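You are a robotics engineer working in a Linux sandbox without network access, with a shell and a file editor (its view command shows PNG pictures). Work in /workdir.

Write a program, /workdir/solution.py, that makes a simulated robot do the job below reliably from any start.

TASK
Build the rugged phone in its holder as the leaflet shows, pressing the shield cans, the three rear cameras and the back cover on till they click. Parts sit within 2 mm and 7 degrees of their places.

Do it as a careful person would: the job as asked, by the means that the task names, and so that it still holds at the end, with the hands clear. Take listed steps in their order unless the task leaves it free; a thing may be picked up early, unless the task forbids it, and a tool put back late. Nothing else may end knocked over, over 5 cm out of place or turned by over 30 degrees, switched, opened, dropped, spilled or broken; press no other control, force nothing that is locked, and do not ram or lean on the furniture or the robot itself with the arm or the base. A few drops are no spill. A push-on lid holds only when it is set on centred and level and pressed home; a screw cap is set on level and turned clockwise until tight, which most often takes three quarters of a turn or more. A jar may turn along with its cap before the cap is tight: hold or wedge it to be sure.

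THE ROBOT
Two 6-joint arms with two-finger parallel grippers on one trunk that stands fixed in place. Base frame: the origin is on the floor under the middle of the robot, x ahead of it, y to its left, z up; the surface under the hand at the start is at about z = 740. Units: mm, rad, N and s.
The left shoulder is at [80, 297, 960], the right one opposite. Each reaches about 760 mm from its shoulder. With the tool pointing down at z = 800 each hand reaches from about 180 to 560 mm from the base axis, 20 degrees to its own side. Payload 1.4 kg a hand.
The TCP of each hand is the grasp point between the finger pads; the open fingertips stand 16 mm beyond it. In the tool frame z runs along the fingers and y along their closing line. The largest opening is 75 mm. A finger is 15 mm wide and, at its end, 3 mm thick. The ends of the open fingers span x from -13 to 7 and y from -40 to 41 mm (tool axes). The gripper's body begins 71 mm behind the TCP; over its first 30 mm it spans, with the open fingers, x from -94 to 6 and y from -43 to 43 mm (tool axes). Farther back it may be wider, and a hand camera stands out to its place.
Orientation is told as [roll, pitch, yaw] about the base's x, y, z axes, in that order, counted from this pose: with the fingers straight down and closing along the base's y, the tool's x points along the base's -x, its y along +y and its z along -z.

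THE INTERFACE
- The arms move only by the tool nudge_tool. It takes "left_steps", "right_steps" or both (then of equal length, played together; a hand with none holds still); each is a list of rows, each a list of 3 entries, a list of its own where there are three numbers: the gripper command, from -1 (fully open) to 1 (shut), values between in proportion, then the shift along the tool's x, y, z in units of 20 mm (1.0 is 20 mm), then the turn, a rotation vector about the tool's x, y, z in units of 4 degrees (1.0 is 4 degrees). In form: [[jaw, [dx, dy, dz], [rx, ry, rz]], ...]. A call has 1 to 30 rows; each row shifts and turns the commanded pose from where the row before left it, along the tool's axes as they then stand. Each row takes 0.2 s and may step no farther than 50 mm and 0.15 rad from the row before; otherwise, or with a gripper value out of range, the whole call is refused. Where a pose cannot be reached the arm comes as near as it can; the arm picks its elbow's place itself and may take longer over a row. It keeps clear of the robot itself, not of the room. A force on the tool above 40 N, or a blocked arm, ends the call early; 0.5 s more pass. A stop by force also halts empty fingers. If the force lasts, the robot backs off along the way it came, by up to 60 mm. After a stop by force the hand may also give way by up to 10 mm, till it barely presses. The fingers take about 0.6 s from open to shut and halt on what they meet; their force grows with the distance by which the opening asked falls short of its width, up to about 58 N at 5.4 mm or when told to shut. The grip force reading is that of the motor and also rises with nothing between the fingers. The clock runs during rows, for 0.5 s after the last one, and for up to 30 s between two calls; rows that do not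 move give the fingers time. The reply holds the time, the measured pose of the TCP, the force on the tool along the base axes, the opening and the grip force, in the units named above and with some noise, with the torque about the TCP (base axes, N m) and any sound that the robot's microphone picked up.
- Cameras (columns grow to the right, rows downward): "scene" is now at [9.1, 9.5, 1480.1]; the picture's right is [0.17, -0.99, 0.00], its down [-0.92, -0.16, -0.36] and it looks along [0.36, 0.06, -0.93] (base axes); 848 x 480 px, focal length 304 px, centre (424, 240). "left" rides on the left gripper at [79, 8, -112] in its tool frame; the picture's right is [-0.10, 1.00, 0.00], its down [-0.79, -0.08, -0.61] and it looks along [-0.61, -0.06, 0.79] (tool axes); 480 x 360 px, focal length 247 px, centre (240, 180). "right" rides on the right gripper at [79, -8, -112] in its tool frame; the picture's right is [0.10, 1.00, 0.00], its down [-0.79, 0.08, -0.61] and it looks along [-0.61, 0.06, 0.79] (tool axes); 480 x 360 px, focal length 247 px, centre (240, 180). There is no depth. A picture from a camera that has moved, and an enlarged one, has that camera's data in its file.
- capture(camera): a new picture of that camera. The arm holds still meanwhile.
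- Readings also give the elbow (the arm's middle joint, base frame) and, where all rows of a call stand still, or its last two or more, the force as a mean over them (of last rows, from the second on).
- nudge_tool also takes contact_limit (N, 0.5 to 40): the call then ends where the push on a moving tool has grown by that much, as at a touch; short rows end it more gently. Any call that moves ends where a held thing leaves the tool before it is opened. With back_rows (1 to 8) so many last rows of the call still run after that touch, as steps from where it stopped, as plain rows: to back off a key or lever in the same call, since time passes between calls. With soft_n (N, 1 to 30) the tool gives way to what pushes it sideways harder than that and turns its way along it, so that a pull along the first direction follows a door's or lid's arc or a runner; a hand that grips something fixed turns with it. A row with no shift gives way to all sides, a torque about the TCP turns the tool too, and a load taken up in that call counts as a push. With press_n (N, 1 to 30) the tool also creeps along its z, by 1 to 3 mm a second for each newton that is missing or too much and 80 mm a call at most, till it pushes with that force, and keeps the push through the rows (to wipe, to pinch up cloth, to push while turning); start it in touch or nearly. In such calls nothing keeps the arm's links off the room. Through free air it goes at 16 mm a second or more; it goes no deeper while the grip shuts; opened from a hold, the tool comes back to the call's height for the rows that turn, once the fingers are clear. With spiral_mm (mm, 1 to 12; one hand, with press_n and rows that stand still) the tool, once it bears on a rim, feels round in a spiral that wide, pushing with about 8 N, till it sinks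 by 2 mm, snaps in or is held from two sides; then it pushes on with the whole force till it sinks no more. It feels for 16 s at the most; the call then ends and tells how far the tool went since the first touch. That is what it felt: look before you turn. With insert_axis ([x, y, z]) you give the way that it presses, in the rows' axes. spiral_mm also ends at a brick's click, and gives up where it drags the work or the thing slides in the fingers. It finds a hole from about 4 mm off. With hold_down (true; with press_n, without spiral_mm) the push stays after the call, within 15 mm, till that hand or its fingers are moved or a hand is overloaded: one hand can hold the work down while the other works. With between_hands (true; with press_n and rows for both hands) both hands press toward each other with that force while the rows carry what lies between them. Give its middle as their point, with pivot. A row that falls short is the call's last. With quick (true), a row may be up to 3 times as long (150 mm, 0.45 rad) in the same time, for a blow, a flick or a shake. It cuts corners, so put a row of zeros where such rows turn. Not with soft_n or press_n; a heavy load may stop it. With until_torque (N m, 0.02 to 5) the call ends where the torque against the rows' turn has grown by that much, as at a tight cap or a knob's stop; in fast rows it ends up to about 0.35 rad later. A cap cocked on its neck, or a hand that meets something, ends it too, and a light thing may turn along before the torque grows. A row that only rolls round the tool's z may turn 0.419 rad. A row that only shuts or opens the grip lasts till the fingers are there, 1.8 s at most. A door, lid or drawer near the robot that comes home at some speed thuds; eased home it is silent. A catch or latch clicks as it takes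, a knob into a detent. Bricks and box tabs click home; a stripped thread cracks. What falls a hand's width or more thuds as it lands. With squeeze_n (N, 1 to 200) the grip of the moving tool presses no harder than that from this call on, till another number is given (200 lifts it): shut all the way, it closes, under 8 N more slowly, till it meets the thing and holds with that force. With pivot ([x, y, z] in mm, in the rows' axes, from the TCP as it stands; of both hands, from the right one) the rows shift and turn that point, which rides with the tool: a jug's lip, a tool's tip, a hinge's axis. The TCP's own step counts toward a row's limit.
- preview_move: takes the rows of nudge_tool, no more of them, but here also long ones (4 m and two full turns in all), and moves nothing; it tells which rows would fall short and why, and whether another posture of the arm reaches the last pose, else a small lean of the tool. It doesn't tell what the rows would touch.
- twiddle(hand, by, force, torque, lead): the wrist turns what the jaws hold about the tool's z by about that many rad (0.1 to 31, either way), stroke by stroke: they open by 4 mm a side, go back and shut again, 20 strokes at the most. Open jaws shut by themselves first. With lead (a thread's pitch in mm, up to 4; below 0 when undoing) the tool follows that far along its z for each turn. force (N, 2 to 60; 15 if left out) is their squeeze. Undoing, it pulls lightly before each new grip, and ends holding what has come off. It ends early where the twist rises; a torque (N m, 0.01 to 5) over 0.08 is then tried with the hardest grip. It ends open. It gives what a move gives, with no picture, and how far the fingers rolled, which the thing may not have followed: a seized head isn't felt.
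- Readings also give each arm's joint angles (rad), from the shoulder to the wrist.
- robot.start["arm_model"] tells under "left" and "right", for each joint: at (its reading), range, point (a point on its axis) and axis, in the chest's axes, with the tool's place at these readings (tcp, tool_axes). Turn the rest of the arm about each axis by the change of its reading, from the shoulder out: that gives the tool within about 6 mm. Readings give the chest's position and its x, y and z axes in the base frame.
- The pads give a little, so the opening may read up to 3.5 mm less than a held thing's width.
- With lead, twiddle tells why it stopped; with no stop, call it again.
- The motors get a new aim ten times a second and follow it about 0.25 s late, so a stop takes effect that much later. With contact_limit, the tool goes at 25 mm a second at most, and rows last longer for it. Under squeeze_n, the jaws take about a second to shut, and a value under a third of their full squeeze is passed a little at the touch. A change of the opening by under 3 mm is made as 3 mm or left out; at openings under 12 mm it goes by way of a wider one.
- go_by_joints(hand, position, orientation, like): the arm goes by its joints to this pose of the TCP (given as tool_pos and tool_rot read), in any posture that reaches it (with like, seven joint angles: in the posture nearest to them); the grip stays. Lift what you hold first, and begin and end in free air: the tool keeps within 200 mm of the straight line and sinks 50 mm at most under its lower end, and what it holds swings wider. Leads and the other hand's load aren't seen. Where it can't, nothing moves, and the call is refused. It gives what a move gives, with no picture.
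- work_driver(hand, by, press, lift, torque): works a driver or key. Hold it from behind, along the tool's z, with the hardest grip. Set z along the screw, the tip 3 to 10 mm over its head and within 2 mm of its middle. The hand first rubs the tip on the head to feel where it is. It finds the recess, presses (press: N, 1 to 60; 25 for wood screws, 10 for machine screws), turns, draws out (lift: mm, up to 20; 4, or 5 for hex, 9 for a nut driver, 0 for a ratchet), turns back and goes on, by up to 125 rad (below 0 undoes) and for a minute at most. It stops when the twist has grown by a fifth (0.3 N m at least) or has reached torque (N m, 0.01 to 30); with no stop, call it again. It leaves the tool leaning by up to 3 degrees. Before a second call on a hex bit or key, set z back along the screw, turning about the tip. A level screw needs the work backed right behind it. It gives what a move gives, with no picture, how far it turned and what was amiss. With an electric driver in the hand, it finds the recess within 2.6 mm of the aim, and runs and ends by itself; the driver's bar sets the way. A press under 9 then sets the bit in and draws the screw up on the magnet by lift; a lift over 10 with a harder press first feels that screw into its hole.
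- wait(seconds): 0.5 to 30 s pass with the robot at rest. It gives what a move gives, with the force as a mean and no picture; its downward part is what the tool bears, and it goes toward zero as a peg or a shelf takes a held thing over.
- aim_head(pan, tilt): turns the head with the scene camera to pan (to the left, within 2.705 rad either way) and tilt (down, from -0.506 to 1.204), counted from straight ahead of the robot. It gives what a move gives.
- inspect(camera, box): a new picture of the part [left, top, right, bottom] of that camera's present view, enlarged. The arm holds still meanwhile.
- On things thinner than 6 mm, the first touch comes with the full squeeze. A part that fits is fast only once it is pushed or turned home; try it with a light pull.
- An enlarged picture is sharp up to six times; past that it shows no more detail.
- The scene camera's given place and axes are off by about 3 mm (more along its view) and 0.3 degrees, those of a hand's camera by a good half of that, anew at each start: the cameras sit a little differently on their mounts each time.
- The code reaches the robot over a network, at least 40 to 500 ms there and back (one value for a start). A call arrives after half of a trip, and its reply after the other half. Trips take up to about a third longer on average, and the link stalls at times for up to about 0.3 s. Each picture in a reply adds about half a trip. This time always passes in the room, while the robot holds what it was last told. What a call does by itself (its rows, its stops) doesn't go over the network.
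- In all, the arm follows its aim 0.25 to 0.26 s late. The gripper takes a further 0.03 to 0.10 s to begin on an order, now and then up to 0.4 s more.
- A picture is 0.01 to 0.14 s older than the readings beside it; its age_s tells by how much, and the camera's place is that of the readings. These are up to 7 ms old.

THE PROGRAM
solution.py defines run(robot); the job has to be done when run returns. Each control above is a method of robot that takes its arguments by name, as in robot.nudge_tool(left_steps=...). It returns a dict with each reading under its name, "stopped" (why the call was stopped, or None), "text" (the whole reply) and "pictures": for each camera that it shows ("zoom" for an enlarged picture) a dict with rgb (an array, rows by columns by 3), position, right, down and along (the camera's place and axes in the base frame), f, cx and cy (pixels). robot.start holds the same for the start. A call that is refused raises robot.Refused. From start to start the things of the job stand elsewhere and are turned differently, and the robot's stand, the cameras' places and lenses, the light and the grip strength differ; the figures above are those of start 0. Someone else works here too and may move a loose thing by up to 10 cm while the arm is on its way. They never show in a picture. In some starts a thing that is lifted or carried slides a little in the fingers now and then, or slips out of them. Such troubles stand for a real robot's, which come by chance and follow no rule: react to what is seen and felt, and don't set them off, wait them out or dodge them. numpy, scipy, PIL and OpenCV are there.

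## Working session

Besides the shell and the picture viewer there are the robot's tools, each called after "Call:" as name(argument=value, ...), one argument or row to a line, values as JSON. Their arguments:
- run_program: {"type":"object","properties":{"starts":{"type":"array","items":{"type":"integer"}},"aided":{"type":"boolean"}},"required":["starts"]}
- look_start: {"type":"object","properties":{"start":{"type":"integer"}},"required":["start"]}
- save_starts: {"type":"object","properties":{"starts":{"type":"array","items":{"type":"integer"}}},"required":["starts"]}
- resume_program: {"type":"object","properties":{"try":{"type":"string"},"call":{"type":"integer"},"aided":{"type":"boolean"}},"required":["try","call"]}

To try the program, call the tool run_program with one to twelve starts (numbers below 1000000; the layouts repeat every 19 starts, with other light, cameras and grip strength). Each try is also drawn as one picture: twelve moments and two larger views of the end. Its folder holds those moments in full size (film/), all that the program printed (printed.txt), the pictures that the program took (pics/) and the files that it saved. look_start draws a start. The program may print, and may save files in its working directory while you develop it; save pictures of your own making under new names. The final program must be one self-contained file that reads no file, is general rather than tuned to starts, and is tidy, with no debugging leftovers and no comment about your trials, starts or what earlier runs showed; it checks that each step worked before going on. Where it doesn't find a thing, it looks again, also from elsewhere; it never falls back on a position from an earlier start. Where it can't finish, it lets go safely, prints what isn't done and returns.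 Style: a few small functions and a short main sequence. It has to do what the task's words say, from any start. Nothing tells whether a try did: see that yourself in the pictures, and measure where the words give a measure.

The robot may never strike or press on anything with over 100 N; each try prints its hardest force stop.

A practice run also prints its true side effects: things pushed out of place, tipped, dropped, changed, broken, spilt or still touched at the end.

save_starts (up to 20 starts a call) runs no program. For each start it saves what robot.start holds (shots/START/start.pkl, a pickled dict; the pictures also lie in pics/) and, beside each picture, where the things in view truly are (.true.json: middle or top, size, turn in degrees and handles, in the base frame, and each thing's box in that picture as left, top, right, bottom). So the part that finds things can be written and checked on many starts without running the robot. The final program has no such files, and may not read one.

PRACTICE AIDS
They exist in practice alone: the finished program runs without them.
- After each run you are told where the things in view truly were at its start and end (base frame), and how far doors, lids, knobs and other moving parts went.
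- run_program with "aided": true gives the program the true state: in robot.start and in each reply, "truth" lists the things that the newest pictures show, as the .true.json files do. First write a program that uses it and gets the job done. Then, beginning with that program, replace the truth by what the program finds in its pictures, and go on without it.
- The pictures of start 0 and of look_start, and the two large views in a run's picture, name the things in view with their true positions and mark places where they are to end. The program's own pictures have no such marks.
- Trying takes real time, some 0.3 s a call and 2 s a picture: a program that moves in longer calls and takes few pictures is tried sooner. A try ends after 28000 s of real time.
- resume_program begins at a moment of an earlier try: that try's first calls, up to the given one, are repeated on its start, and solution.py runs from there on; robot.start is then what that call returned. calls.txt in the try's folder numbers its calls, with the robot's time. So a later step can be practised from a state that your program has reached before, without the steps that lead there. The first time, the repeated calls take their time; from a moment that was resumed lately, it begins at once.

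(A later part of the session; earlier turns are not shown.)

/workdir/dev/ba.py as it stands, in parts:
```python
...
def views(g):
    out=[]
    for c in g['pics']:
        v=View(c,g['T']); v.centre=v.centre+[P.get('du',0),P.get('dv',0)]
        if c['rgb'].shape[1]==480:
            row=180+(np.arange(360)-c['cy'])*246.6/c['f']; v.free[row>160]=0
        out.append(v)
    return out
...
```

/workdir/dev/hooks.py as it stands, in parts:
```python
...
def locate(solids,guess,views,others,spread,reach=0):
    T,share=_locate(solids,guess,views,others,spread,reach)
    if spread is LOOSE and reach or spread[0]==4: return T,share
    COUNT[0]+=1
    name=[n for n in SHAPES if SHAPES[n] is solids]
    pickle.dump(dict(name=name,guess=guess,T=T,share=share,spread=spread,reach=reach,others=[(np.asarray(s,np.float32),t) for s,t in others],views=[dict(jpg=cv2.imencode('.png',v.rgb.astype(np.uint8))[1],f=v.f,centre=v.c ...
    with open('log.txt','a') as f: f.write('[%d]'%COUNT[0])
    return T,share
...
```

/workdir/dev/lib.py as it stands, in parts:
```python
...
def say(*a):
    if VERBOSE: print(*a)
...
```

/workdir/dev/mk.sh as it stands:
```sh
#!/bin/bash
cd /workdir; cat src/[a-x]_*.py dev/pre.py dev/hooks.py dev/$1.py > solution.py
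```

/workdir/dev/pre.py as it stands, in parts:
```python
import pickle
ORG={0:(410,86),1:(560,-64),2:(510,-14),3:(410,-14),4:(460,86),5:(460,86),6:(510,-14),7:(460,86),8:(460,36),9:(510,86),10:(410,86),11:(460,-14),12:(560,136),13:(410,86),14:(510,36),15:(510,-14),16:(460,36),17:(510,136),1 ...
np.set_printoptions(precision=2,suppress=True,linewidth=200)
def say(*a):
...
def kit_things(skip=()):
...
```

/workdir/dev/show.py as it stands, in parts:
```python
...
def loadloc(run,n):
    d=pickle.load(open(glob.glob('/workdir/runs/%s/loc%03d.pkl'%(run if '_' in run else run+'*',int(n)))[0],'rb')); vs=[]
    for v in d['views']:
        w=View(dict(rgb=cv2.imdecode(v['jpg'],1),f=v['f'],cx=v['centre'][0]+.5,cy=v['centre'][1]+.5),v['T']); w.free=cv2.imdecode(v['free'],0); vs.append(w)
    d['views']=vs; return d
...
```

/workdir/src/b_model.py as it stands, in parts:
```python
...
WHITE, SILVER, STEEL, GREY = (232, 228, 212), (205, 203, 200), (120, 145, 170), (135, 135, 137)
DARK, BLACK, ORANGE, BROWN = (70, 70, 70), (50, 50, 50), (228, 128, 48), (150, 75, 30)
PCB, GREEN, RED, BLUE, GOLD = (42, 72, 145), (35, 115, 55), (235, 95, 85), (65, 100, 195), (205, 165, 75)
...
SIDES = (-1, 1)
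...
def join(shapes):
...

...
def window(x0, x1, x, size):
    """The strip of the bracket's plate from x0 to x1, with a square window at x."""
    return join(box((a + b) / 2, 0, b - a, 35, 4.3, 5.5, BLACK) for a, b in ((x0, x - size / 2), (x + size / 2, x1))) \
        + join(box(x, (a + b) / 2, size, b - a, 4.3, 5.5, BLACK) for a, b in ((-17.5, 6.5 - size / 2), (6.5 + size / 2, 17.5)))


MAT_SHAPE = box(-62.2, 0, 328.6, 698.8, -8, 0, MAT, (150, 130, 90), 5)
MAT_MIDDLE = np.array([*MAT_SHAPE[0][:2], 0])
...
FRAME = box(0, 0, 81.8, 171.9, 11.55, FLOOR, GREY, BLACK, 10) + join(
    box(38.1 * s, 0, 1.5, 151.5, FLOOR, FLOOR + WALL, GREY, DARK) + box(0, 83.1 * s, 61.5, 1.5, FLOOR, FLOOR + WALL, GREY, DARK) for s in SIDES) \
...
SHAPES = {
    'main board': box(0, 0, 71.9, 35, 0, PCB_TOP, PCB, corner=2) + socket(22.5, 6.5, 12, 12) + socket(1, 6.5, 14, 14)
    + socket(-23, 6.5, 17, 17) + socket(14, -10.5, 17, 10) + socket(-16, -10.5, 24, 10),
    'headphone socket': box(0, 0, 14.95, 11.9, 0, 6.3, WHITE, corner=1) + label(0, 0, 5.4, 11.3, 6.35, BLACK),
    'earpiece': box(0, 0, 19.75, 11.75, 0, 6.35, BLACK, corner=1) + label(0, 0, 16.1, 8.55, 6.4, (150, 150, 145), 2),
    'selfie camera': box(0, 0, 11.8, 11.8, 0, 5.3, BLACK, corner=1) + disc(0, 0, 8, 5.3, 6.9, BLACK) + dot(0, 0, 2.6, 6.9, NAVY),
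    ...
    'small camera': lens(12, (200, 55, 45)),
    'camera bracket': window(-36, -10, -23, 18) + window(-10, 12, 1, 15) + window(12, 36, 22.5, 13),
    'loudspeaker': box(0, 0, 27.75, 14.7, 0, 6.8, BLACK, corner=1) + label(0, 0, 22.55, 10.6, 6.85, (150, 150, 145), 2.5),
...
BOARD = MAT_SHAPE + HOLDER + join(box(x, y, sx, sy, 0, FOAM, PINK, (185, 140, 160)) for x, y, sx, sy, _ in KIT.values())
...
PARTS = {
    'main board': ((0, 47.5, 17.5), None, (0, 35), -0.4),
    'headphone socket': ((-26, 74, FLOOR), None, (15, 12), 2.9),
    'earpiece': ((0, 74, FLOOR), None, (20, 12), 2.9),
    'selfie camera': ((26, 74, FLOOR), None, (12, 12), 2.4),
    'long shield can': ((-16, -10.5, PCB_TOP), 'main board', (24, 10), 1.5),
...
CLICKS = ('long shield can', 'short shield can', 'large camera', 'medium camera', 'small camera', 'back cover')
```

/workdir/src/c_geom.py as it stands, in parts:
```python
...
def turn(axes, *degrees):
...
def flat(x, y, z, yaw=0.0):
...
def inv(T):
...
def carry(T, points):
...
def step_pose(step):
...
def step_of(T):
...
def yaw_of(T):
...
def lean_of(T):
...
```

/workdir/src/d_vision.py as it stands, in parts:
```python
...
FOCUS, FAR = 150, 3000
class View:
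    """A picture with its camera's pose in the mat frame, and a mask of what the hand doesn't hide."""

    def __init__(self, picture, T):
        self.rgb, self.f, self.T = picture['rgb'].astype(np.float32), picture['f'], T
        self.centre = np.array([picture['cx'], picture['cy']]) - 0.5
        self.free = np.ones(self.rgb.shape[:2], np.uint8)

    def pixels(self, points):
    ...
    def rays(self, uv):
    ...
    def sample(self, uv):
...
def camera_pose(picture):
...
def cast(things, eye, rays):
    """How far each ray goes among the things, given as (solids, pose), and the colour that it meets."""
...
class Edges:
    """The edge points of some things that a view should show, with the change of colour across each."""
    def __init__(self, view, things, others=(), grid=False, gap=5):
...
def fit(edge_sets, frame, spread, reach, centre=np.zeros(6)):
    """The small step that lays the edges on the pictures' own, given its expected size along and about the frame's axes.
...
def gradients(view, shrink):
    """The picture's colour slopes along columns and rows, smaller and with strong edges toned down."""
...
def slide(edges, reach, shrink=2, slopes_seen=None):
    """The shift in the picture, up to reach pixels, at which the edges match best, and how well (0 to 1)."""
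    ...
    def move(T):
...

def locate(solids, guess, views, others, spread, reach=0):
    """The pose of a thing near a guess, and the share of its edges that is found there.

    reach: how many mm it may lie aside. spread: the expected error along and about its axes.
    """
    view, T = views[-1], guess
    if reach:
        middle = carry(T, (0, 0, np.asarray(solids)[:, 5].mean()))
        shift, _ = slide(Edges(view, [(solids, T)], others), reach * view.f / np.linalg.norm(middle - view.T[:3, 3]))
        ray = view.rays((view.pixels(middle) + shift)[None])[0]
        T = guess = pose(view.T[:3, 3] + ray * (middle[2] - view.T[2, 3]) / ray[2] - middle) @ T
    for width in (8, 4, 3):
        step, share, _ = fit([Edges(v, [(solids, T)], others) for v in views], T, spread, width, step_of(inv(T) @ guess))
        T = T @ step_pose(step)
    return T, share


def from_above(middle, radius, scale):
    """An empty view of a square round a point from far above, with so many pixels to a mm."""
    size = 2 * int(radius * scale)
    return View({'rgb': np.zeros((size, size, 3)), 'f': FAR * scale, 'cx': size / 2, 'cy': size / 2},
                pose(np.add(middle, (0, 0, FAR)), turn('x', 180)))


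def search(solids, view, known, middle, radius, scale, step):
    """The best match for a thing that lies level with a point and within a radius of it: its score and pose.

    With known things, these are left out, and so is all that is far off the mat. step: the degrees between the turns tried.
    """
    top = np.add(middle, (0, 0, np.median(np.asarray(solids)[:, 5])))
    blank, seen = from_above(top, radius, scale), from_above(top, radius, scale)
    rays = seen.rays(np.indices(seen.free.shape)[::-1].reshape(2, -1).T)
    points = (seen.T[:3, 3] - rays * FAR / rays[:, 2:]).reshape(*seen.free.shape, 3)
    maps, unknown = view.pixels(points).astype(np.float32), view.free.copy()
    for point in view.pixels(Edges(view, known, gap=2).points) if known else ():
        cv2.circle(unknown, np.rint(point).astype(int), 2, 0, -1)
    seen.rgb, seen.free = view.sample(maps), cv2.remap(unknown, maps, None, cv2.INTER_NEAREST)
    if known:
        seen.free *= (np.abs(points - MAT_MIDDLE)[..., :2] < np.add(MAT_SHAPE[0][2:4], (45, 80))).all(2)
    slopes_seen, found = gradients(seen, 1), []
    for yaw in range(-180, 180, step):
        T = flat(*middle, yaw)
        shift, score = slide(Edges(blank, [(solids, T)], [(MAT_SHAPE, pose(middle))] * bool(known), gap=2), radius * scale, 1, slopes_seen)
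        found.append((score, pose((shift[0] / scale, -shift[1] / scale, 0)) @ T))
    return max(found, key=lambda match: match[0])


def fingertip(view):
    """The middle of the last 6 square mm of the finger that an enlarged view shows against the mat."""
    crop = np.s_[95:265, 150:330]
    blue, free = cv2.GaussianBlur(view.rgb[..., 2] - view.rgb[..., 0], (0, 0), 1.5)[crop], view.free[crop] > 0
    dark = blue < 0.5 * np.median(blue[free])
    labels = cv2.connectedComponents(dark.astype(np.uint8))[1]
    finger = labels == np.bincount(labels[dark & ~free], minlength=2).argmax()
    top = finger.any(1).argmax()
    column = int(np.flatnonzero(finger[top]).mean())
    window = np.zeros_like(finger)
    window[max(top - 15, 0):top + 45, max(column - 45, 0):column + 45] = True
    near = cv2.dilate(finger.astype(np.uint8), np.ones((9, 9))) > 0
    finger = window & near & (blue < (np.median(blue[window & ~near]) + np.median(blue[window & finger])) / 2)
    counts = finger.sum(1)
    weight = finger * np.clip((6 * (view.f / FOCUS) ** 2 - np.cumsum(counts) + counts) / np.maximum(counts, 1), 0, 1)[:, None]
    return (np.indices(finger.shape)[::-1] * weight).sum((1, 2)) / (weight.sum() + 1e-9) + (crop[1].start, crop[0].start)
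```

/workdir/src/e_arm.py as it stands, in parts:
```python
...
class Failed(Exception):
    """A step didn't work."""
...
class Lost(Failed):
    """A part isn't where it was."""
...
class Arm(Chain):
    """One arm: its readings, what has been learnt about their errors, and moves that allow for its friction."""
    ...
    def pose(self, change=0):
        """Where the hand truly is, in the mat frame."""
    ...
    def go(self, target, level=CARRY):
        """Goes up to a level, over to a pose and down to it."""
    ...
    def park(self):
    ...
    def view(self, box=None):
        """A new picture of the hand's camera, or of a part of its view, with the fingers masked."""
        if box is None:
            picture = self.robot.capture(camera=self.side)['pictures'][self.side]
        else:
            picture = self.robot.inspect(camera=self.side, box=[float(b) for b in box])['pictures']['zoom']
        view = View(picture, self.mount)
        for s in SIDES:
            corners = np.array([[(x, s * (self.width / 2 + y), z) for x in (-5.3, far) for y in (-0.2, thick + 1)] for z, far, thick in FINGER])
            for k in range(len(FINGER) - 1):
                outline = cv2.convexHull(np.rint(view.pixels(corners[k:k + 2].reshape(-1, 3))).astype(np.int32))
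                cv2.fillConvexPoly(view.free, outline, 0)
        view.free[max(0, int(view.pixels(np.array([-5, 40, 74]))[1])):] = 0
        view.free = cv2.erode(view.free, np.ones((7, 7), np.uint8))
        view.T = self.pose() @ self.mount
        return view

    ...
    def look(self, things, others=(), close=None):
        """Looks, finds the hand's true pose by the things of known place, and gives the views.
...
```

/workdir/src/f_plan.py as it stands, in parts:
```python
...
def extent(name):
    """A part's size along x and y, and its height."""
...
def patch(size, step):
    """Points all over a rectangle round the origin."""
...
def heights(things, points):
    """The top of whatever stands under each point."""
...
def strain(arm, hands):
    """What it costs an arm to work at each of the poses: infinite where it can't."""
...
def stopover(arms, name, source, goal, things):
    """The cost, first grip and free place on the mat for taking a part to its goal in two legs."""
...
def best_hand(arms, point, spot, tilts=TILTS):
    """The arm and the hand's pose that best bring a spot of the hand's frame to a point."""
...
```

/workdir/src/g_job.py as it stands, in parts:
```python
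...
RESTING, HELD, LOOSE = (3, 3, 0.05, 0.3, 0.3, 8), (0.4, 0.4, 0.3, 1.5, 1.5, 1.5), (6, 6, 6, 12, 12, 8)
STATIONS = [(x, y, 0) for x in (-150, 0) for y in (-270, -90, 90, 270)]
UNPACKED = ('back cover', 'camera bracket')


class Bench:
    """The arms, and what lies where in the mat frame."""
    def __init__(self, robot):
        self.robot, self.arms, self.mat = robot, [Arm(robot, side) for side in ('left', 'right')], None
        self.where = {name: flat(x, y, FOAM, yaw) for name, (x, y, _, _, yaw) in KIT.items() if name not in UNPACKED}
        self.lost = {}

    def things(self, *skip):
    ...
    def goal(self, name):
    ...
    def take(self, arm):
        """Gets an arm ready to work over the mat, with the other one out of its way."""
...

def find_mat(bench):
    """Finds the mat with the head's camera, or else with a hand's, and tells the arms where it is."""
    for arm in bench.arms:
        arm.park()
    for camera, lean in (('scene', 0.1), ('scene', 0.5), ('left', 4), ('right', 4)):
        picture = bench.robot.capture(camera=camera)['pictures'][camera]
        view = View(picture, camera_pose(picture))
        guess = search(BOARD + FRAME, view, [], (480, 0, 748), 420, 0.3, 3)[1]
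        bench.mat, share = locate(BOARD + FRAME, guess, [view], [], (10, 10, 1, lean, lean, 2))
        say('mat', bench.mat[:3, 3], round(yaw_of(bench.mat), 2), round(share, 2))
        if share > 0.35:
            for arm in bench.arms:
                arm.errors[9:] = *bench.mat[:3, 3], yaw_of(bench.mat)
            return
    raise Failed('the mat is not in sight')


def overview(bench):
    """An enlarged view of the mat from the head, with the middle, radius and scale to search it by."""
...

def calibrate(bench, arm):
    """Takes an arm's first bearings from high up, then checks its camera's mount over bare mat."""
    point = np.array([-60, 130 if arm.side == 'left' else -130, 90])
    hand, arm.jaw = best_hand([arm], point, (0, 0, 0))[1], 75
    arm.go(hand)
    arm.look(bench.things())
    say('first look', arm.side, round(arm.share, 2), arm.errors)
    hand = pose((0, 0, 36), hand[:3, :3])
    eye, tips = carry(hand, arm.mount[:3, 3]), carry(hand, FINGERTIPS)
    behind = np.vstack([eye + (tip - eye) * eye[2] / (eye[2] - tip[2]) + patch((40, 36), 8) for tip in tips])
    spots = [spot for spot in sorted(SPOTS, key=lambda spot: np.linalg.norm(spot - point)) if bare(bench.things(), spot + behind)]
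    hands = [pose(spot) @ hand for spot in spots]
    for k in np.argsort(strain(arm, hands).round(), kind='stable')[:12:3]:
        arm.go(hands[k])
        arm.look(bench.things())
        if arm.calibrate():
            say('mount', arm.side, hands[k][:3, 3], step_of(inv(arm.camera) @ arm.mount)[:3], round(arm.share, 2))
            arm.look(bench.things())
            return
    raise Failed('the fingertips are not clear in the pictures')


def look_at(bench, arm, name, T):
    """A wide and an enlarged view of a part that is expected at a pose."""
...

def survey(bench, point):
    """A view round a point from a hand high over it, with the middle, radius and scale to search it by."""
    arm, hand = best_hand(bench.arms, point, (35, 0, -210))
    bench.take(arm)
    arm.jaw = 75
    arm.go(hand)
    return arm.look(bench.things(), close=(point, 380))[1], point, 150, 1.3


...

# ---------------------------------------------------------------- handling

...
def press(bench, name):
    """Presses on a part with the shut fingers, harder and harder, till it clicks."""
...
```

View /workdir/v/a.png

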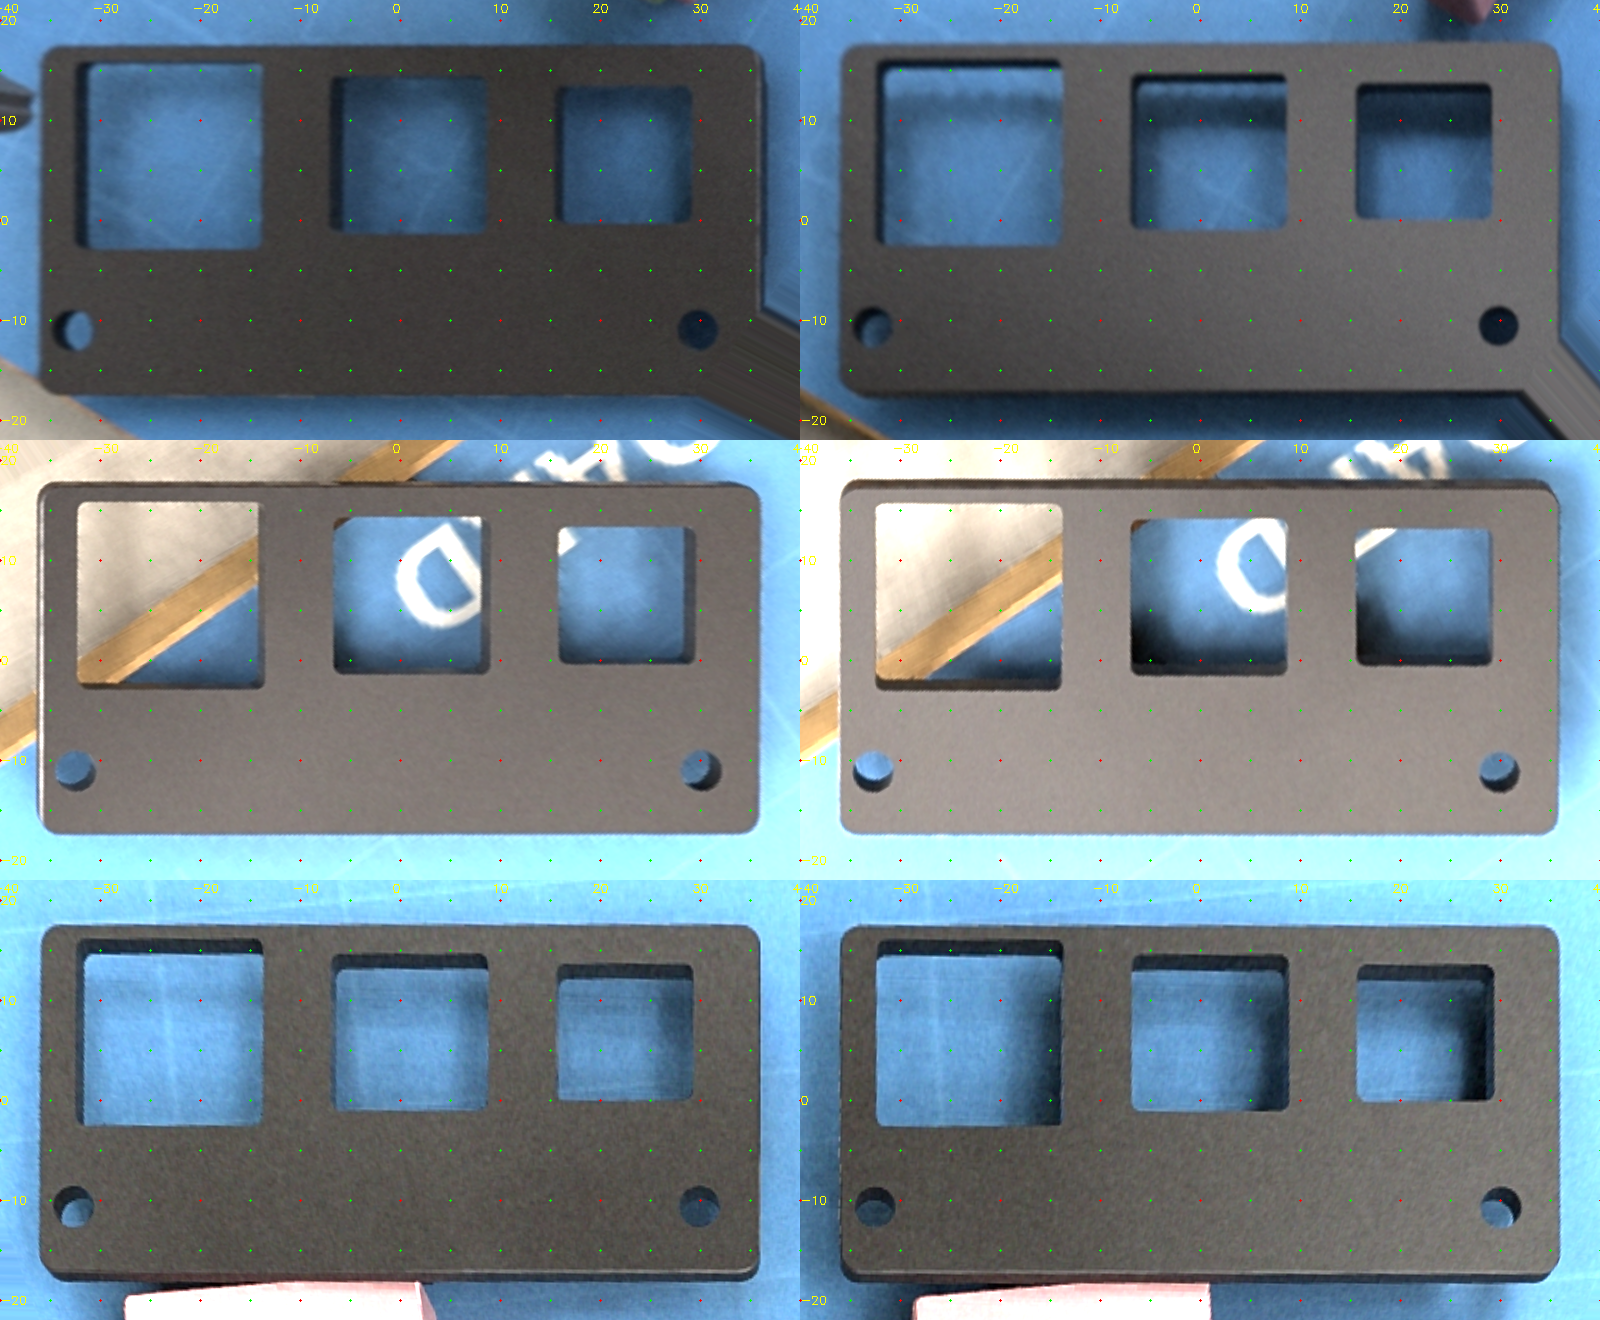

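```bash
cd /workdir && python3 - <<'EOF'
p='/workdir/src/b_model.py'; s=open(p).read()
s=s.replace("35, 4.3, 5.5, BLACK)","35, 3.9, 5.5, CHARCOAL)").replace("b - a, 4.3, 5.5, BLACK)","b - a, 3.9, 5.5, CHARCOAL)")
s=s.replace("window(-36, -10, -23, 18) + window(-10, 12, 1, 15) + window(12, 36, 22.5, 13)","window(-36, -10, -23, 18.6) + window(-10, 12, 1, 15.6) + window(12, 36, 22.5, 13.6)")
s=s.replace("DARK, BLACK, ORANGE, BROWN = (70, 70, 70), (50, 50, 50),","DARK, CHARCOAL, BLACK, ORANGE, BROWN = (70, 70, 70), (60, 60, 60), (50, 50, 50),")
open(p,'w').write(s)
p='/workdir/src/d_vision.py'; s=open(p).read()
s=s.replace('''def from_above(''','''def tones(rgb):
    """Colours as numbers whose distance counts hue more than shade."""
    logs = np.log(rgb + 15)
    return logs - 0.7 * logs.mean(-1, keepdims=True)


def oddness(view, things, step):
    """At every so many pixels: how far the picture's colour is from what the things should show there, and that colour."""
    uv = np.moveaxis(np.indices(view.free.shape)[::-1, ::step, ::step], 0, 2)
    depth, colour = cast(things, view.T[:3, 3], view.rays(uv.reshape(-1, 2)))
    colour, free = colour.reshape(*uv.shape[:2], 3), view.free[::step, ::step] > 0
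    gap = tones(cv2.blur(view.rgb, (3, 3))[::step, ::step]) - tones(colour)
    light = np.median(gap[free & (depth.reshape(free.shape) < FAR)], 0)
    return np.linalg.norm(gap - light, axis=2) * free, colour


def evidence(solids, T, views, others):
    """Whether the colours of the views speak for a thing at a pose (up to 1) or against it (down to -1)."""
    sums = np.zeros(2)
    for view in views:
        (absent, plain), (present, painted) = (oddness(view, things, 5) for things in (others, [*others, (solids, T)]))
        sums += [odd[(plain != painted).any(2)].sum() for odd in (absent, present)]
    return (sums[0] - sums[1]) / (sums.sum() + 1e-9)


def from_above(''')
open(p,'w').write(s)
EOF
cat > dev/t24.py <<'EOF'
exec(open('/workdir/dev/show.py').read().split("if __name__")[0])
import re
for r in sorted(glob.glob('/workdir/runs/028*')):
    r=r.split('/')[-1]; out=[]
    for line in open('/workdir/runs/%s/log.txt'%r):
        if 'examined' in line:
            n=int(re.match(r'\[(\d+)\]',line).group(1)); ds=[loadloc(r,n+k) for k in range(4)]; d=max(ds,key=lambda d:d['share']); S=SHAPES[d['name'][0]]
            T,sh=locate(S,d['T'],d['views'],d['others'],LOOSE); t=time.time()
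            out.append('%d %s(%d,%d) %.2f e%.2f'%(n,d['name'][0][:8],*T[:2,3],sh,evidence(S,T,d['views'][1::2],d['others'])))
    print(r,' | '.join(out),round(time.time()-t,2))
EOF
python3 dev/t24.py
```

```text
028_start1 2 back cov(-183,7) 0.96 e0.67 | 7 camera b(-153,347) 0.25 e0.33 | 11 camera b(-179,3) 0.43 e-0.54 | 15 camera b(-133,161) 0.26 e-0.33 | 19 camera b(-153,353) 0.72 e0.81 | 23 short sh(-26,275) 0.98 e0.25 | 28 vibratio(43,-315) 0.89 e0.51 0.05
028_start12 2 back cov(-134,-21) 0.96 e0.75 | 7 camera b(-19,315) 0.42 e0.54 | 12 camera b(-133,-17) 0.75 e-0.37 | 16 sim read(-22,-255) 0.72 e0.48 | 20 short sh(-26,275) 0.56 e0.09 | 24 short sh(-102,-100) 0.03 e-0.65 | 29 short sh(-221,-268) 0.96 e-0.35 0.05
028_start16 4 back cov(-118,-24) 0.96 e0.73 | 9 camera b(-170,334) 0.33 e0.28 | 13 camera b(-176,339) 0.54 e0.54 | 17 camera b(22,-172) 0.25 e-0.75 | 21 camera b(25,-175) 0.23 e-0.76 | 25 camera b(133,100) 0.24 enan 0.05
028_start4 2 back cov(-141,0) 0.97 e0.73 | 7 camera b(-81,145) 0.77 e0.72 | 11 headphon(42,322) 0.91 e0.41 | 16 vibratio(43,-314) 0.92 e0.54 0.05
028_start5 2 back cov(-159,-21) 0.96 e0.75 | 7 camera b(-22,338) 0.61 e0.70 | 12 camera b(-163,-23) 0.46 e-0.00 | 16 medium c(-99,285) 0.08 e-0.36 | 20 medium c(2,360) 0.09 e0.09 | 24 medium c(-148,-256) 0.05 e-0.48 | 28 medium c(-187,-45) 0.05 e-0.60 | 32 medium c(-40,96) 0.08 e-0.44 | 36 medium c(-103,284) 0.05 e-0.26 | 40 medium c(24,-172) 0.23 e-0.71 | 44 medium c(25,-181) 0.22 e-0.70 | 48 medium c(-15,178) 0.08 e-0.33 | 52 medium c(-98,284) 0.07 e-0.30 0.05
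028_start6 2 back cov(-152,-21) 0.97 e0.73 | 7 camera b(-214,200) 0.74 e0.68 | 12 medium c(-98,280) 0.09 e-0.08 | 16 medium c(-60,-298) 0.06 e-0.66 | 20 medium c(-149,-253) 0.09 e-0.42 | 24 medium c(-160,-56) 0.08 e-0.46 | 28 medium c(-38,101) 0.03 e-0.35 | 32 medium c(-100,285) 0.10 e-0.22 | 36 medium c(24,-174) 0.24 e-0.72 | 40 medium c(24,-172) 0.25 e-0.73 | 44 medium c(45,225) 0.89 e-0.07 | 48 far ante(-50,-317) 0.51 e0.06 0.05
numpy/_core/fromnumeric.py:3860: RuntimeWarning: Mean of empty slice.
  return _methods._mean(a, axis=axis, dtype=dtype,
numpy/_core/_methods.py:136: RuntimeWarning: invalid value encountered in divide
  ret = um.true_divide(
```

```bash
cd /workdir && python3 - <<'EOF'
p='/workdir/src/d_vision.py'; s=open(p).read()
old=s[s.index('def locate('):s.index('def tones')]
new='''def locate(solids, guess, views, others, spread, reach=0):
    """The pose of a thing near a guess, and the share of its edges that is found there.

    spread: the expected error along and about its axes. reach: how many mm it may lie aside in the enlarged views.
    """
    T = guess
    if reach:
        middle = np.array([0, 0, np.asarray(solids)[:, 5].mean()])
        rows, shifts = [np.diag(0.3 / np.array(spread[:3]))], [np.zeros(3)]
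        for view in [view for view in views if view.enlarged]:
            uv = view.pixels(carry(T, middle + np.eye(4, 3)))
            rows.append((uv[:3] - uv[3]).T)
            shifts.append(slide(Edges(view, [(solids, T)], others), reach * np.abs(rows[-1]).max())[0])
        T = guess = T @ pose(np.linalg.lstsq(np.vstack(rows), np.concatenate(shifts))[0])
    for width in (14, 8, 4, 3)[reach < 10:]:
        step, share, _ = fit([Edges(v, [(solids, T)], others) for v in views], T, spread, width, step_of(inv(T) @ guess))
        T = T @ step_pose(step)
    return T, share


'''
s=s.replace(old,new)
s=s.replace('''    def __init__(self, picture, T):
        self.rgb, self.f, self.T = picture['rgb'].astype(np.float32), picture['f'], T
''','''    def __init__(self, picture, T, enlarged=False):
        self.rgb, self.f, self.T, self.enlarged = picture['rgb'].astype(np.float32), picture['f'], T, enlarged
''')
s=s.replace('''    light = np.median(gap[free & (depth.reshape(free.shape) < FAR)], 0)
''','''    known = free & (depth.reshape(free.shape) < FAR)
    light = np.median(gap[known if known.any() else free], 0)
''')
old=s[s.index('def search('):s.index('def fingertip')]
new='''def search(solids, view, known, middle, radius, scale, step):
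    """The best match for a thing that lies level with a point and within a radius of it: its score and pose.

    What the known things explain is left out, and so is all that lies far off the mat. step: the degrees between the turns tried.
    """
    top = np.add(middle, (0, 0, np.median(np.asarray(solids)[:, 5])))
    blank, seen = from_above(top, radius, scale), from_above(top, radius, scale)
    rays = seen.rays(np.indices(seen.free.shape)[::-1].reshape(2, -1).T)
    points = (seen.T[:3, 3] - rays * FAR / rays[:, 2:]).reshape(*seen.free.shape, 3)
    maps = view.pixels(points).astype(np.float32)
    seen.rgb, seen.free = view.sample(maps), cv2.remap(view.free, maps, None, cv2.INTER_NEAREST)
    if known:
        odd = np.clip(oddness(view, known, 2)[0] / 0.25 - 0.8, 0, 1).astype(np.float32)
        odd = cv2.dilate(cv2.erode(odd, np.ones((2, 2)), anchor=(0, 0)), np.ones((6, 6)))
        near = (np.abs(points - MAT_MIDDLE)[..., :2] < np.add(MAT_SHAPE[0][2:4], (45, 80))).all(2)
        seen.free = seen.free * near * cv2.remap(odd, maps / 2, None, cv2.INTER_LINEAR)
    slopes_seen, found = gradients(seen, 1), []
    for yaw in range(-180, 180, step):
        T = flat(*middle, yaw)
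        shift, score = slide(Edges(blank, [(solids, T)], [(MAT_SHAPE, pose(middle))] * bool(known), gap=2), radius * scale, 1, slopes_seen)
        found.append((score, pose((shift[0] / scale, -shift[1] / scale, 0)) @ T))
    return max(found, key=lambda match: match[0])


'''
s=s.replace(old,new); open(p,'w').write(s)

p='/workdir/src/e_arm.py'; s=open(p).read()
s=s.replace("view = View(picture, self.mount)\n","view = View(picture, self.mount, box is not None)\n"); open(p,'w').write(s)

p='/workdir/src/g_job.py'; s=open(p).read()
s=s.replace("STATIONS = [(x, y, 0) for x in (-150, 0) for y in (-270, -90, 90, 270)]\nUNPACKED = ('back cover', 'camera bracket')\n",
"STATIONS = [np.array([x, y, 0]) for x in (-150, 0) for y in (-260, -90, 90, 260)]\n")
s=s.replace("self.robot, self.arms, self.mat = robot, [Arm(robot, side) for side in ('left', 'right')], None","self.robot, self.arms = robot, [Arm(robot, side) for side in ('left', 'right')]")
s=s.replace(" if name not in UNPACKED}\n        self.lost = {}\n","}\n")
old=s[s.index('def find_mat'):s.index('def calibrate')]
new='''def find_mat(bench):
    """Finds the mat with the scene camera, or else with a hand's, and tells the arms where it is."""
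    for camera, lean in (('scene', 0.1), ('scene', 0.5), ('left', 4), ('right', 4)):
        picture = bench.robot.capture(camera=camera)['pictures'][camera]
        view = View(picture, camera_pose(picture))
        guess = search(BOARD + FRAME, view, [], (480, 0, 748), 420, 0.3, 3)[1]
        mat, share = locate(BOARD + FRAME, guess, [view], [], (10, 10, 1, lean, lean, 2))
        say('mat', camera, mat[:3, 3], round(yaw_of(mat), 2), round(share, 2))
        for arm in bench.arms:
            arm.park()
        if share > 0.35:
            for arm in bench.arms:
                arm.errors[9:] = *mat[:3, 3], yaw_of(mat)
            return
    raise Failed('the mat is not in sight')


'''
s=s.replace(old,new)
old=s[s.index('def survey('):s.index('# ---------------------------------------------------------------- handling')]
new='''def survey(bench, name, point):
    """Looks down round a point from high up. Gives the score and the pose of the best match for a part."""
    arm, hand = best_hand(bench.arms, point, (35, 0, -210))
    bench.take(arm)
    arm.jaw = 75
    arm.go(hand)
    view = arm.look(bench.things(), close=(point, 380))[1]
    score, T = search(SHAPES[name], view, bench.things(), point, 160, 1.3, 6)
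    ray = T[:3, 3] - view.T[:3, 3]
    return score, pose(ray / ray[2] * max(heights(bench.things(), T[None, :3, 3])[0], 0)) @ T


def examine(bench, name, guess, last):
    """Looks at a loose part from two sides and gives its pose: of those that look alike, the one nearest to its last."""
    arm, hand = best_hand(bench.arms, guess[:3, 3], (-10, 0, -55))
    bench.take(arm)
    arm.jaw, views, solids, others = 75, [], SHAPES[name], bench.things()
    for s in SIDES:
        aside = hand @ pose((0, 40 * s, 0))
        arm.go(aside if strain(arm, [aside])[0] < np.inf else hand)
        views += look_at(bench, arm, name, guess)
    starts = [guess @ pose(rotation=turn('xyz', *lean, yaw)) for lean in ((0, 0), (20, 0), (-20, 0), (0, 9), (0, -9)) for yaw in (0, 180)]
    found = [locate(solids, T, views[1::2], others, LOOSE, 15) for T in starts]
    T = max(found, key=lambda match: match[1] + evidence(solids, match[0], views[1::2], others))[0]
    found = [locate(solids, T @ flat(0, 0, 0, yaw), views, others, LOOSE) for yaw in range(0, 360, 90)]
    T, share = max(found, key=lambda match: match[1] - abs(yaw_of(inv(last) @ match[0])) / 3000)
    say('   examined', name, np.array([t[1] for t in found]), T[:3, 3], round(yaw_of(T), 1), 'lean', round(lean_of(T), 1), 'evidence', round(evidence(solids, T, views[1::2], others), 2))
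    if share < 0.38 or evidence(solids, T, views[1::2], others) < 0.15:
        raise Lost('this is not the ' + name)
    ground = heights(others, carry(T, patch(extent(name)[:2] - 2, 4))).max()
    if lean_of(T) < 3 + 40 / extent(name).max() and abs(T[2, 3] - ground) < 1.5:
        T, share = locate(solids, flat(*T[:2, 3], ground, yaw_of(T)), views, others, RESTING)
        say('   level', round(share, 2), T[:3, 3], round(yaw_of(T), 1))
    return T


def find(bench, name, last):
    """Searches for a part till it has been seen closely: round its last place first, then all over the mat."""
    bench.where.pop(name, None)
    near = last[:3, 3] * (1, 1, 0)
    for point in sorted([near, *STATIONS], key=lambda point: np.linalg.norm(point - near)):
        with suppress(Failed):
            score, guess = survey(bench, name, point)
            say('  search', name, point, round(score, 3), guess[:3, 3], round(yaw_of(guess)))
            if score > 0.12:
                bench.where[name] = examine(bench, name, guess, last)
                return
    raise Failed('the %s is not to be found' % name)


'''
s=s.replace(old,new)
s+='''

def fit_part(bench, name):
    """Puts one part into the phone."""
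    for other, T in list(bench.where.items()):
        if other != name and lean_of(T) > 3 and (heights([(SHAPES[name], bench.where[name])], carry(T, patch(extent(other)[:2] + 4, 3))) > 0).any():
            say('clearing', other)
            move(bench, other, free_place(bench, other))
    for attempt in range(4):
        try:
            if not move(bench, name, bench.goal(name)) and name in CLICKS:
                press(bench, name)
            return
        except Failed as why:
            say('FAILED', name, why, [(arm.side, arm.width, arm.held is not None) for arm in bench.arms])
            for arm in bench.arms:
                if arm.held is not None:
                    bench.where[name], arm.held = arm.pose() @ arm.held, None
                    say('  held at', bench.where[name][:3, 3], arm.reply['text'][-300:])
                    if arm.width > 2.5:
                        raise
            find(bench, name, bench.where[name])
    raise Failed('the %s is not in its place' % name)


def free_place(bench, name):
    """A bare place on the mat where a part can be laid down from where it is."""
    return stopover(bench.arms, name, bench.where[name], bench.goal(name), bench.things(name))[2]
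'''
open(p,'w').write(s)
p='/workdir/dev/hooks.py'; s=open(p).read()
s=s.replace("centre=v.centre,","centre=v.centre,enlarged=v.enlarged,")
s+='''_search=search
def search(solids,view,known,*a):
    COUNT[0]+=1; v=view
    pickle.dump(dict(name=[n for n in SHAPES if SHAPES[n] is solids],args=a,others=[(np.asarray(s,np.float32),t) for s,t in known],views=[dict(jpg=cv2.imencode('.png',v.rgb.astype(np.uint8))[1],f=v.f,centre=v.centre,enlarged=True,free=cv2.imencode('.png',v.free)[1],T=v.T)]),open('loc%03d.pkl'%COUNT[0],'wb'))
    with open('log.txt','a') as f: f.write('[%d]'%COUNT[0])
    return _search(solids,view,known,*a)
'''
open(p,'w').write(s)
p='/workdir/dev/show.py'; s=open(p).read()
s=s.replace("v['T']); w.free","v['T'],v.get('enlarged',v['f']>300)); w.free"); open(p,'w').write(s)
EOF
cat > dev/e14.py <<'EOF'
def run(robot):
    t=time.time(); bench=Bench(robot)
    find_mat(bench)
    last=bench.where.pop('camera bracket')
    find(bench,'back cover',pose((-120,0,0)))
    find(bench,'camera bracket',last)
    try:
        for name in PARTS:
            fit_part(bench,name)
            say('DONE',name,round(time.time()-t))
    except Failed as why:
        say('GAVE UP',why); print('gave up',why)
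    for arm in bench.arms: arm.park()
EOF
cat > dev/t25.py <<'EOF'
exec(open('/workdir/dev/show.py').read().split("if __name__")[0])
for r,n in [('028_start5',16),('028_start6',12),('028_start6',48),('028_start12',20),('028_start12',7),('028_start1',7),('028_start16',9),('028_start12',16)]:
    d=loadloc(r,n); S=SHAPES[d['name'][0]]; views=d['views']; others=d['others']; t=time.time()
    guess={16:flat(-97.76,274.74,7.85,180),12:flat(-97.8,275.25,7.85,180),48:flat(-53,-317.7,0,180),20:flat(-18.6,274.9,0,-84),7:flat(-19.3,314.3,0,-150) if '12' in r else flat(-155,337,0,0),9:flat(-159.3,324.3,0,144)}[n]
    if (r,n)==('028_start12',16): guess=flat(-15.5,-256.9,0,-84)
    starts = [guess @ pose(rotation=turn('xyz', *lean, yaw)) for lean in ((0, 0), (20, 0), (-20, 0), (0, 9), (0, -9)) for yaw in (0, 180)]
    found = [locate(S, T, views[1::2], others, LOOSE, 15) for T in starts]
    T = max(found, key=lambda match: match[1] + evidence(S, match[0], views[1::2], others))[0]
    T,sh=locate(S,T,views,others,LOOSE)
    print(r,n,d['name'],np.array([f[1] for f in found]),T[:3,3],round(yaw_of(T),1),round(lean_of(T),1),round(sh,2),round(evidence(S,T,views[1::2],others),2),round(time.time()-t,1))
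EOF
python3 dev/t25.py; dev/mk.sh e14
```

```text
028_start5 16 ['medium camera'] [0.78 0.78 0.78 0.77 0.78 0.79 0.77 0.78 0.78 0.77] [-96.99 274.94   8.24] 0.1 1.1 0.75 0.38 1.3
028_start6 12 ['medium camera'] [0.81 0.82 0.81 0.82 0.81 0.82 0.81 0.82 0.81 0.82] [-96.87 274.95   7.96] -0.0 1.2 0.79 0.36 1.3
028_start6 48 ['far antenna strip', 'near antenna strip'] [0.93 0.93 0.43 0.37 0.37 0.4  0.93 0.94 0.54 0.93] [ -55.86 -315.04    7.57] 0.5 5.9 0.94 0.31 1.1
028_start12 20 ['short shield can'] [0.88 0.88 0.88 0.88 0.88 0.88 0.88 0.88 0.88 0.88] [-27.34 275.9    8.15] 90.9 3.9 0.85 0.12 1.0
028_start12 7 ['camera bracket'] [0.4  0.24 0.41 0.   0.41 0.09 0.41 0.16 0.41 0.16] [-19.15 315.06   0.52] -149.5 0.0 0.41 0.54 1.7
028_start1 7 ['camera bracket'] [0.04 0.09 0.08 0.1  0.2  0.08 0.04 0.08 0.12 0.08] [-154.13  353.69   -1.26] 2.6 24.4 0.48 0.42 1.7
028_start16 9 ['camera bracket'] [0.16 0.25 0.15 0.26 0.22 0.01 0.23 0.25 0.24 0.03] [-150.19  328.27  -26.98] -41.1 16.7 0.25 0.66 1.6
028_start12 16 ['sim reader'] [0.68 0.68 0.67 0.3  0.26 0.68 0.68 0.67 0.67 0.68] [ -22.15 -255.11    8.32] 90.5 2.8 0.72 0.48 1.1
```

```bash
cd /workdir && python3 - <<'EOF'
p='/workdir/src/g_job.py'; s=open(p).read()
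s=s.replace('''    if share < 0.38 or evidence(solids, T, views[1::2], others) < 0.15:
''','''    if share < 0.35 or evidence(solids, T, views[1::2], others) < max(0.05, 0.8 - share):
''')
open(p,'w').write(s)
EOF
dev/mk.sh e14
```

```text
(no output)
```

Call:
run_program(
  starts=[3,14],
  aided=true,
)

```text
start 3: the program crashed; ended at 775 s after 403 calls; force stops 0; side effects: none; picture: runs/029_start3/film.png
truly, at the start (base frame, mm): earpiece middle [453.0, 211.0, 759.0], turned 0.0 degrees; selfie camera middle [453.0, 261.0, 759.0], turned -90.0 degrees; headphone socket middle [453.0, 308.0, 759.0], turned -90.0 degrees; loudspeaker middle [453.0, -269.0, 759.0], turned -90.0 degrees; vibration motor middle [453.0, -329.0, 759.0], turned -90.0 degrees; sim reader middle [388.0, -269.0, 759.0], turned 0.0 degrees; antenna strip middle [398.0, -329.0, 759.0], turned -90.0 degrees; antenna strip middle [353.0, -329.0, 759.0], turned -90.0 degrees; main board middle [413.0, 146.0, 758.0], turned -90.0 degrees; camera bracket middle [239.0, 233.0, 751.0], turned 78.0 degrees; charge port board middle [283.0, -269.0, 758.0], turned -90.0 degrees; port guard middle [283.0, -329.0, 759.0], turned -90.0 degrees; flat battery middle [423.0, -182.0, 760.0], turned -90.0 degrees; charging coil middle [288.0, -184.0, 758.0], turned -90.0 degrees; long shield can middle [383.0, 211.0, 758.0], turned -90.0 degrees; short shield can middle [383.0, 261.0, 758.0], turned 0.0 degrees
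truly, at the end (base frame, mm): earpiece middle [410.0, 59.0, 767.0], turned -89.0 degrees; selfie camera middle [437.0, 60.0, 767.0], turned -90.0 degrees; headphone socket middle [384.0, 60.0, 767.0], turned -90.0 degrees; loudspeaker middle [453.0, -269.0, 759.0], turned -90.0 degrees; vibration motor middle [453.0, -329.0, 759.0], turned -90.0 degrees; sim reader middle [388.0, -269.0, 759.0], turned 0.0 degrees; antenna strip middle [398.0, -329.0, 759.0], turned -90.0 degrees; antenna strip middle [353.0, -329.0, 759.0], turned -90.0 degrees; main board middle [411.0, 33.0, 768.0], turned -90.0 degrees; camera bracket middle [239.0, 233.0, 751.0], turned 78.0 degrees; charge port board middle [283.0, -269.0, 758.0], turned -90.0 degrees; port guard middle [283.0, -329.0, 759.0], turned -90.0 degrees; flat battery middle [423.0, -182.0, 760.0], turned -90.0 degrees; charging coil middle [288.0, -184.0, 758.0], turned -90.0 degrees; long shield can middle [395.0, 23.0, 770.0], turned -91.0 degrees; short shield can middle [425.0, 23.0, 770.0], turned -91.0 degrees
)) and name in CLICKS:
           ~~~~^^^^^^^^^^^^^^^^^^^^^^^^^^^^^^^
  File "solution.py", line 1139, in move
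    pick(bench, grip)
    ~~~~^^^^^^^^^^^^^
  File "solution.py", line 1052, in pick
    share = see(bench, arm, name, RESTING, 4)
  File "solution.py", line 1040, in see
    views = look_at(bench, arm, name, bench.where[name])
  File "solution.py", line 983, in look_at
    return arm.look(bench.things(name), [(SHAPES[name], T)], (carry(T, (0, 0, size[2] / 2)), max(70, 1.4 * size.max())))
           ~~~~~~~~^^^^^^^^^^^^^^^^^^^^^^^^^^^^^^^^^^^^^^^^^^^^^^^^^^^^^^^^^^^^^^^^^^^^^^^^^^^^^^^^^^^^^^^^^^^^^^^^^^^^^
  File "solution.py", line 763, in look
    raise Failed('the hand camera finds no bearings')
<run_path>.Failed: the hand camera finds no bearings

During handling of the above exception, another exception occurred:

Traceback (most recent call last):
  File "solution.py", line 1220, in run
    fit_part(bench,name)
    ~~~~~~~~^^^^^^^^^^^^
  File "solution.py", line 1165, in fit_part
    find(bench, name, bench.where[name])
    ~~~~^^^^^^^^^^^^^^^^^^^^^^^^^^^^^^^^
  File "solution.py", line 1031, in find
    bench.where[name] = examine(bench, name, guess, last)
                        ~~~~~~~^^^^^^^^^^^^^^^^^^^^^^^^^^
  File "solution.py", line 1005, in examine
    arm.go(aside if strain(arm, [aside])[0] < np.inf else hand)
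    ~~~~~~^^^^^^^^^^^^^^^^^^^^^^^^^^^^^^^^^^^^^^^^^^^^^^^^^^^^^
  File "solution.py", line 696, in go
    self.reset(self.command)
    ~~~~~~~~~~^^^^^^^^^^^^^^
  File "solution.py", line 649, in reset
    self.note(self.robot.go_by_joints(hand=self.side, position=list(tool[:3, 3]), like=list(np.insert(self.command, 2, 0)),
              ~~~~~~~~~~~~~~~~~~~~~~~^^^^^^^^^^^^^^^^^^^^^^^^^^^^^^^^^^^^^^^^^^^^^^^^^^^^^^^^^^^^^^^^^^^^^^^^^^^^^^^^^^^^^^
Refused: it found no way there; nothing moved

start 14: the program ran to its end; ended at 1097 s after 708 calls; force stops 0; side effects: none; picture: runs/029_start14/film.png
truly, at the start (base frame, mm): earpiece middle [553.0, 261.0, 759.0], turned 0.0 degrees; selfie camera middle [553.0, 311.0, 759.0], turned -90.0 degrees; headphone socket middle [553.0, 358.0, 759.0], turned -90.0 degrees; loudspeaker middle [553.0, -219.0, 759.0], turned -90.0 degrees; vibration motor middle [553.0, -279.0, 759.0], turned -90.0 degrees; sim reader middle [488.0, -219.0, 759.0], turned 0.0 degrees; antenna strip middle [498.0, -279.0, 759.0], turned -90.0 degrees; antenna strip middle [453.0, -279.0, 759.0], turned -90.0 degrees; main board middle [513.0, 196.0, 758.0], turned -90.0 degrees; camera bracket middle [464.0, 213.0, 756.0], turned 73.0 degrees; charge port board middle [383.0, -219.0, 758.0], turned -90.0 degrees; port guard middle [383.0, -279.0, 759.0], turned -90.0 degrees; flat battery middle [523.0, -132.0, 760.0], turned -90.0 degrees; charging coil middle [388.0, -134.0, 758.0], turned -90.0 degrees; long shield can middle [483.0, 261.0, 758.0], turned -90.0 degrees; short shield can middle [483.0, 311.0, 758.0], turned 0.0 degrees
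truly, at the end (base frame, mm): rugged back cover middle [514.0, 36.0, 777.0], turned -90.0 degrees
```

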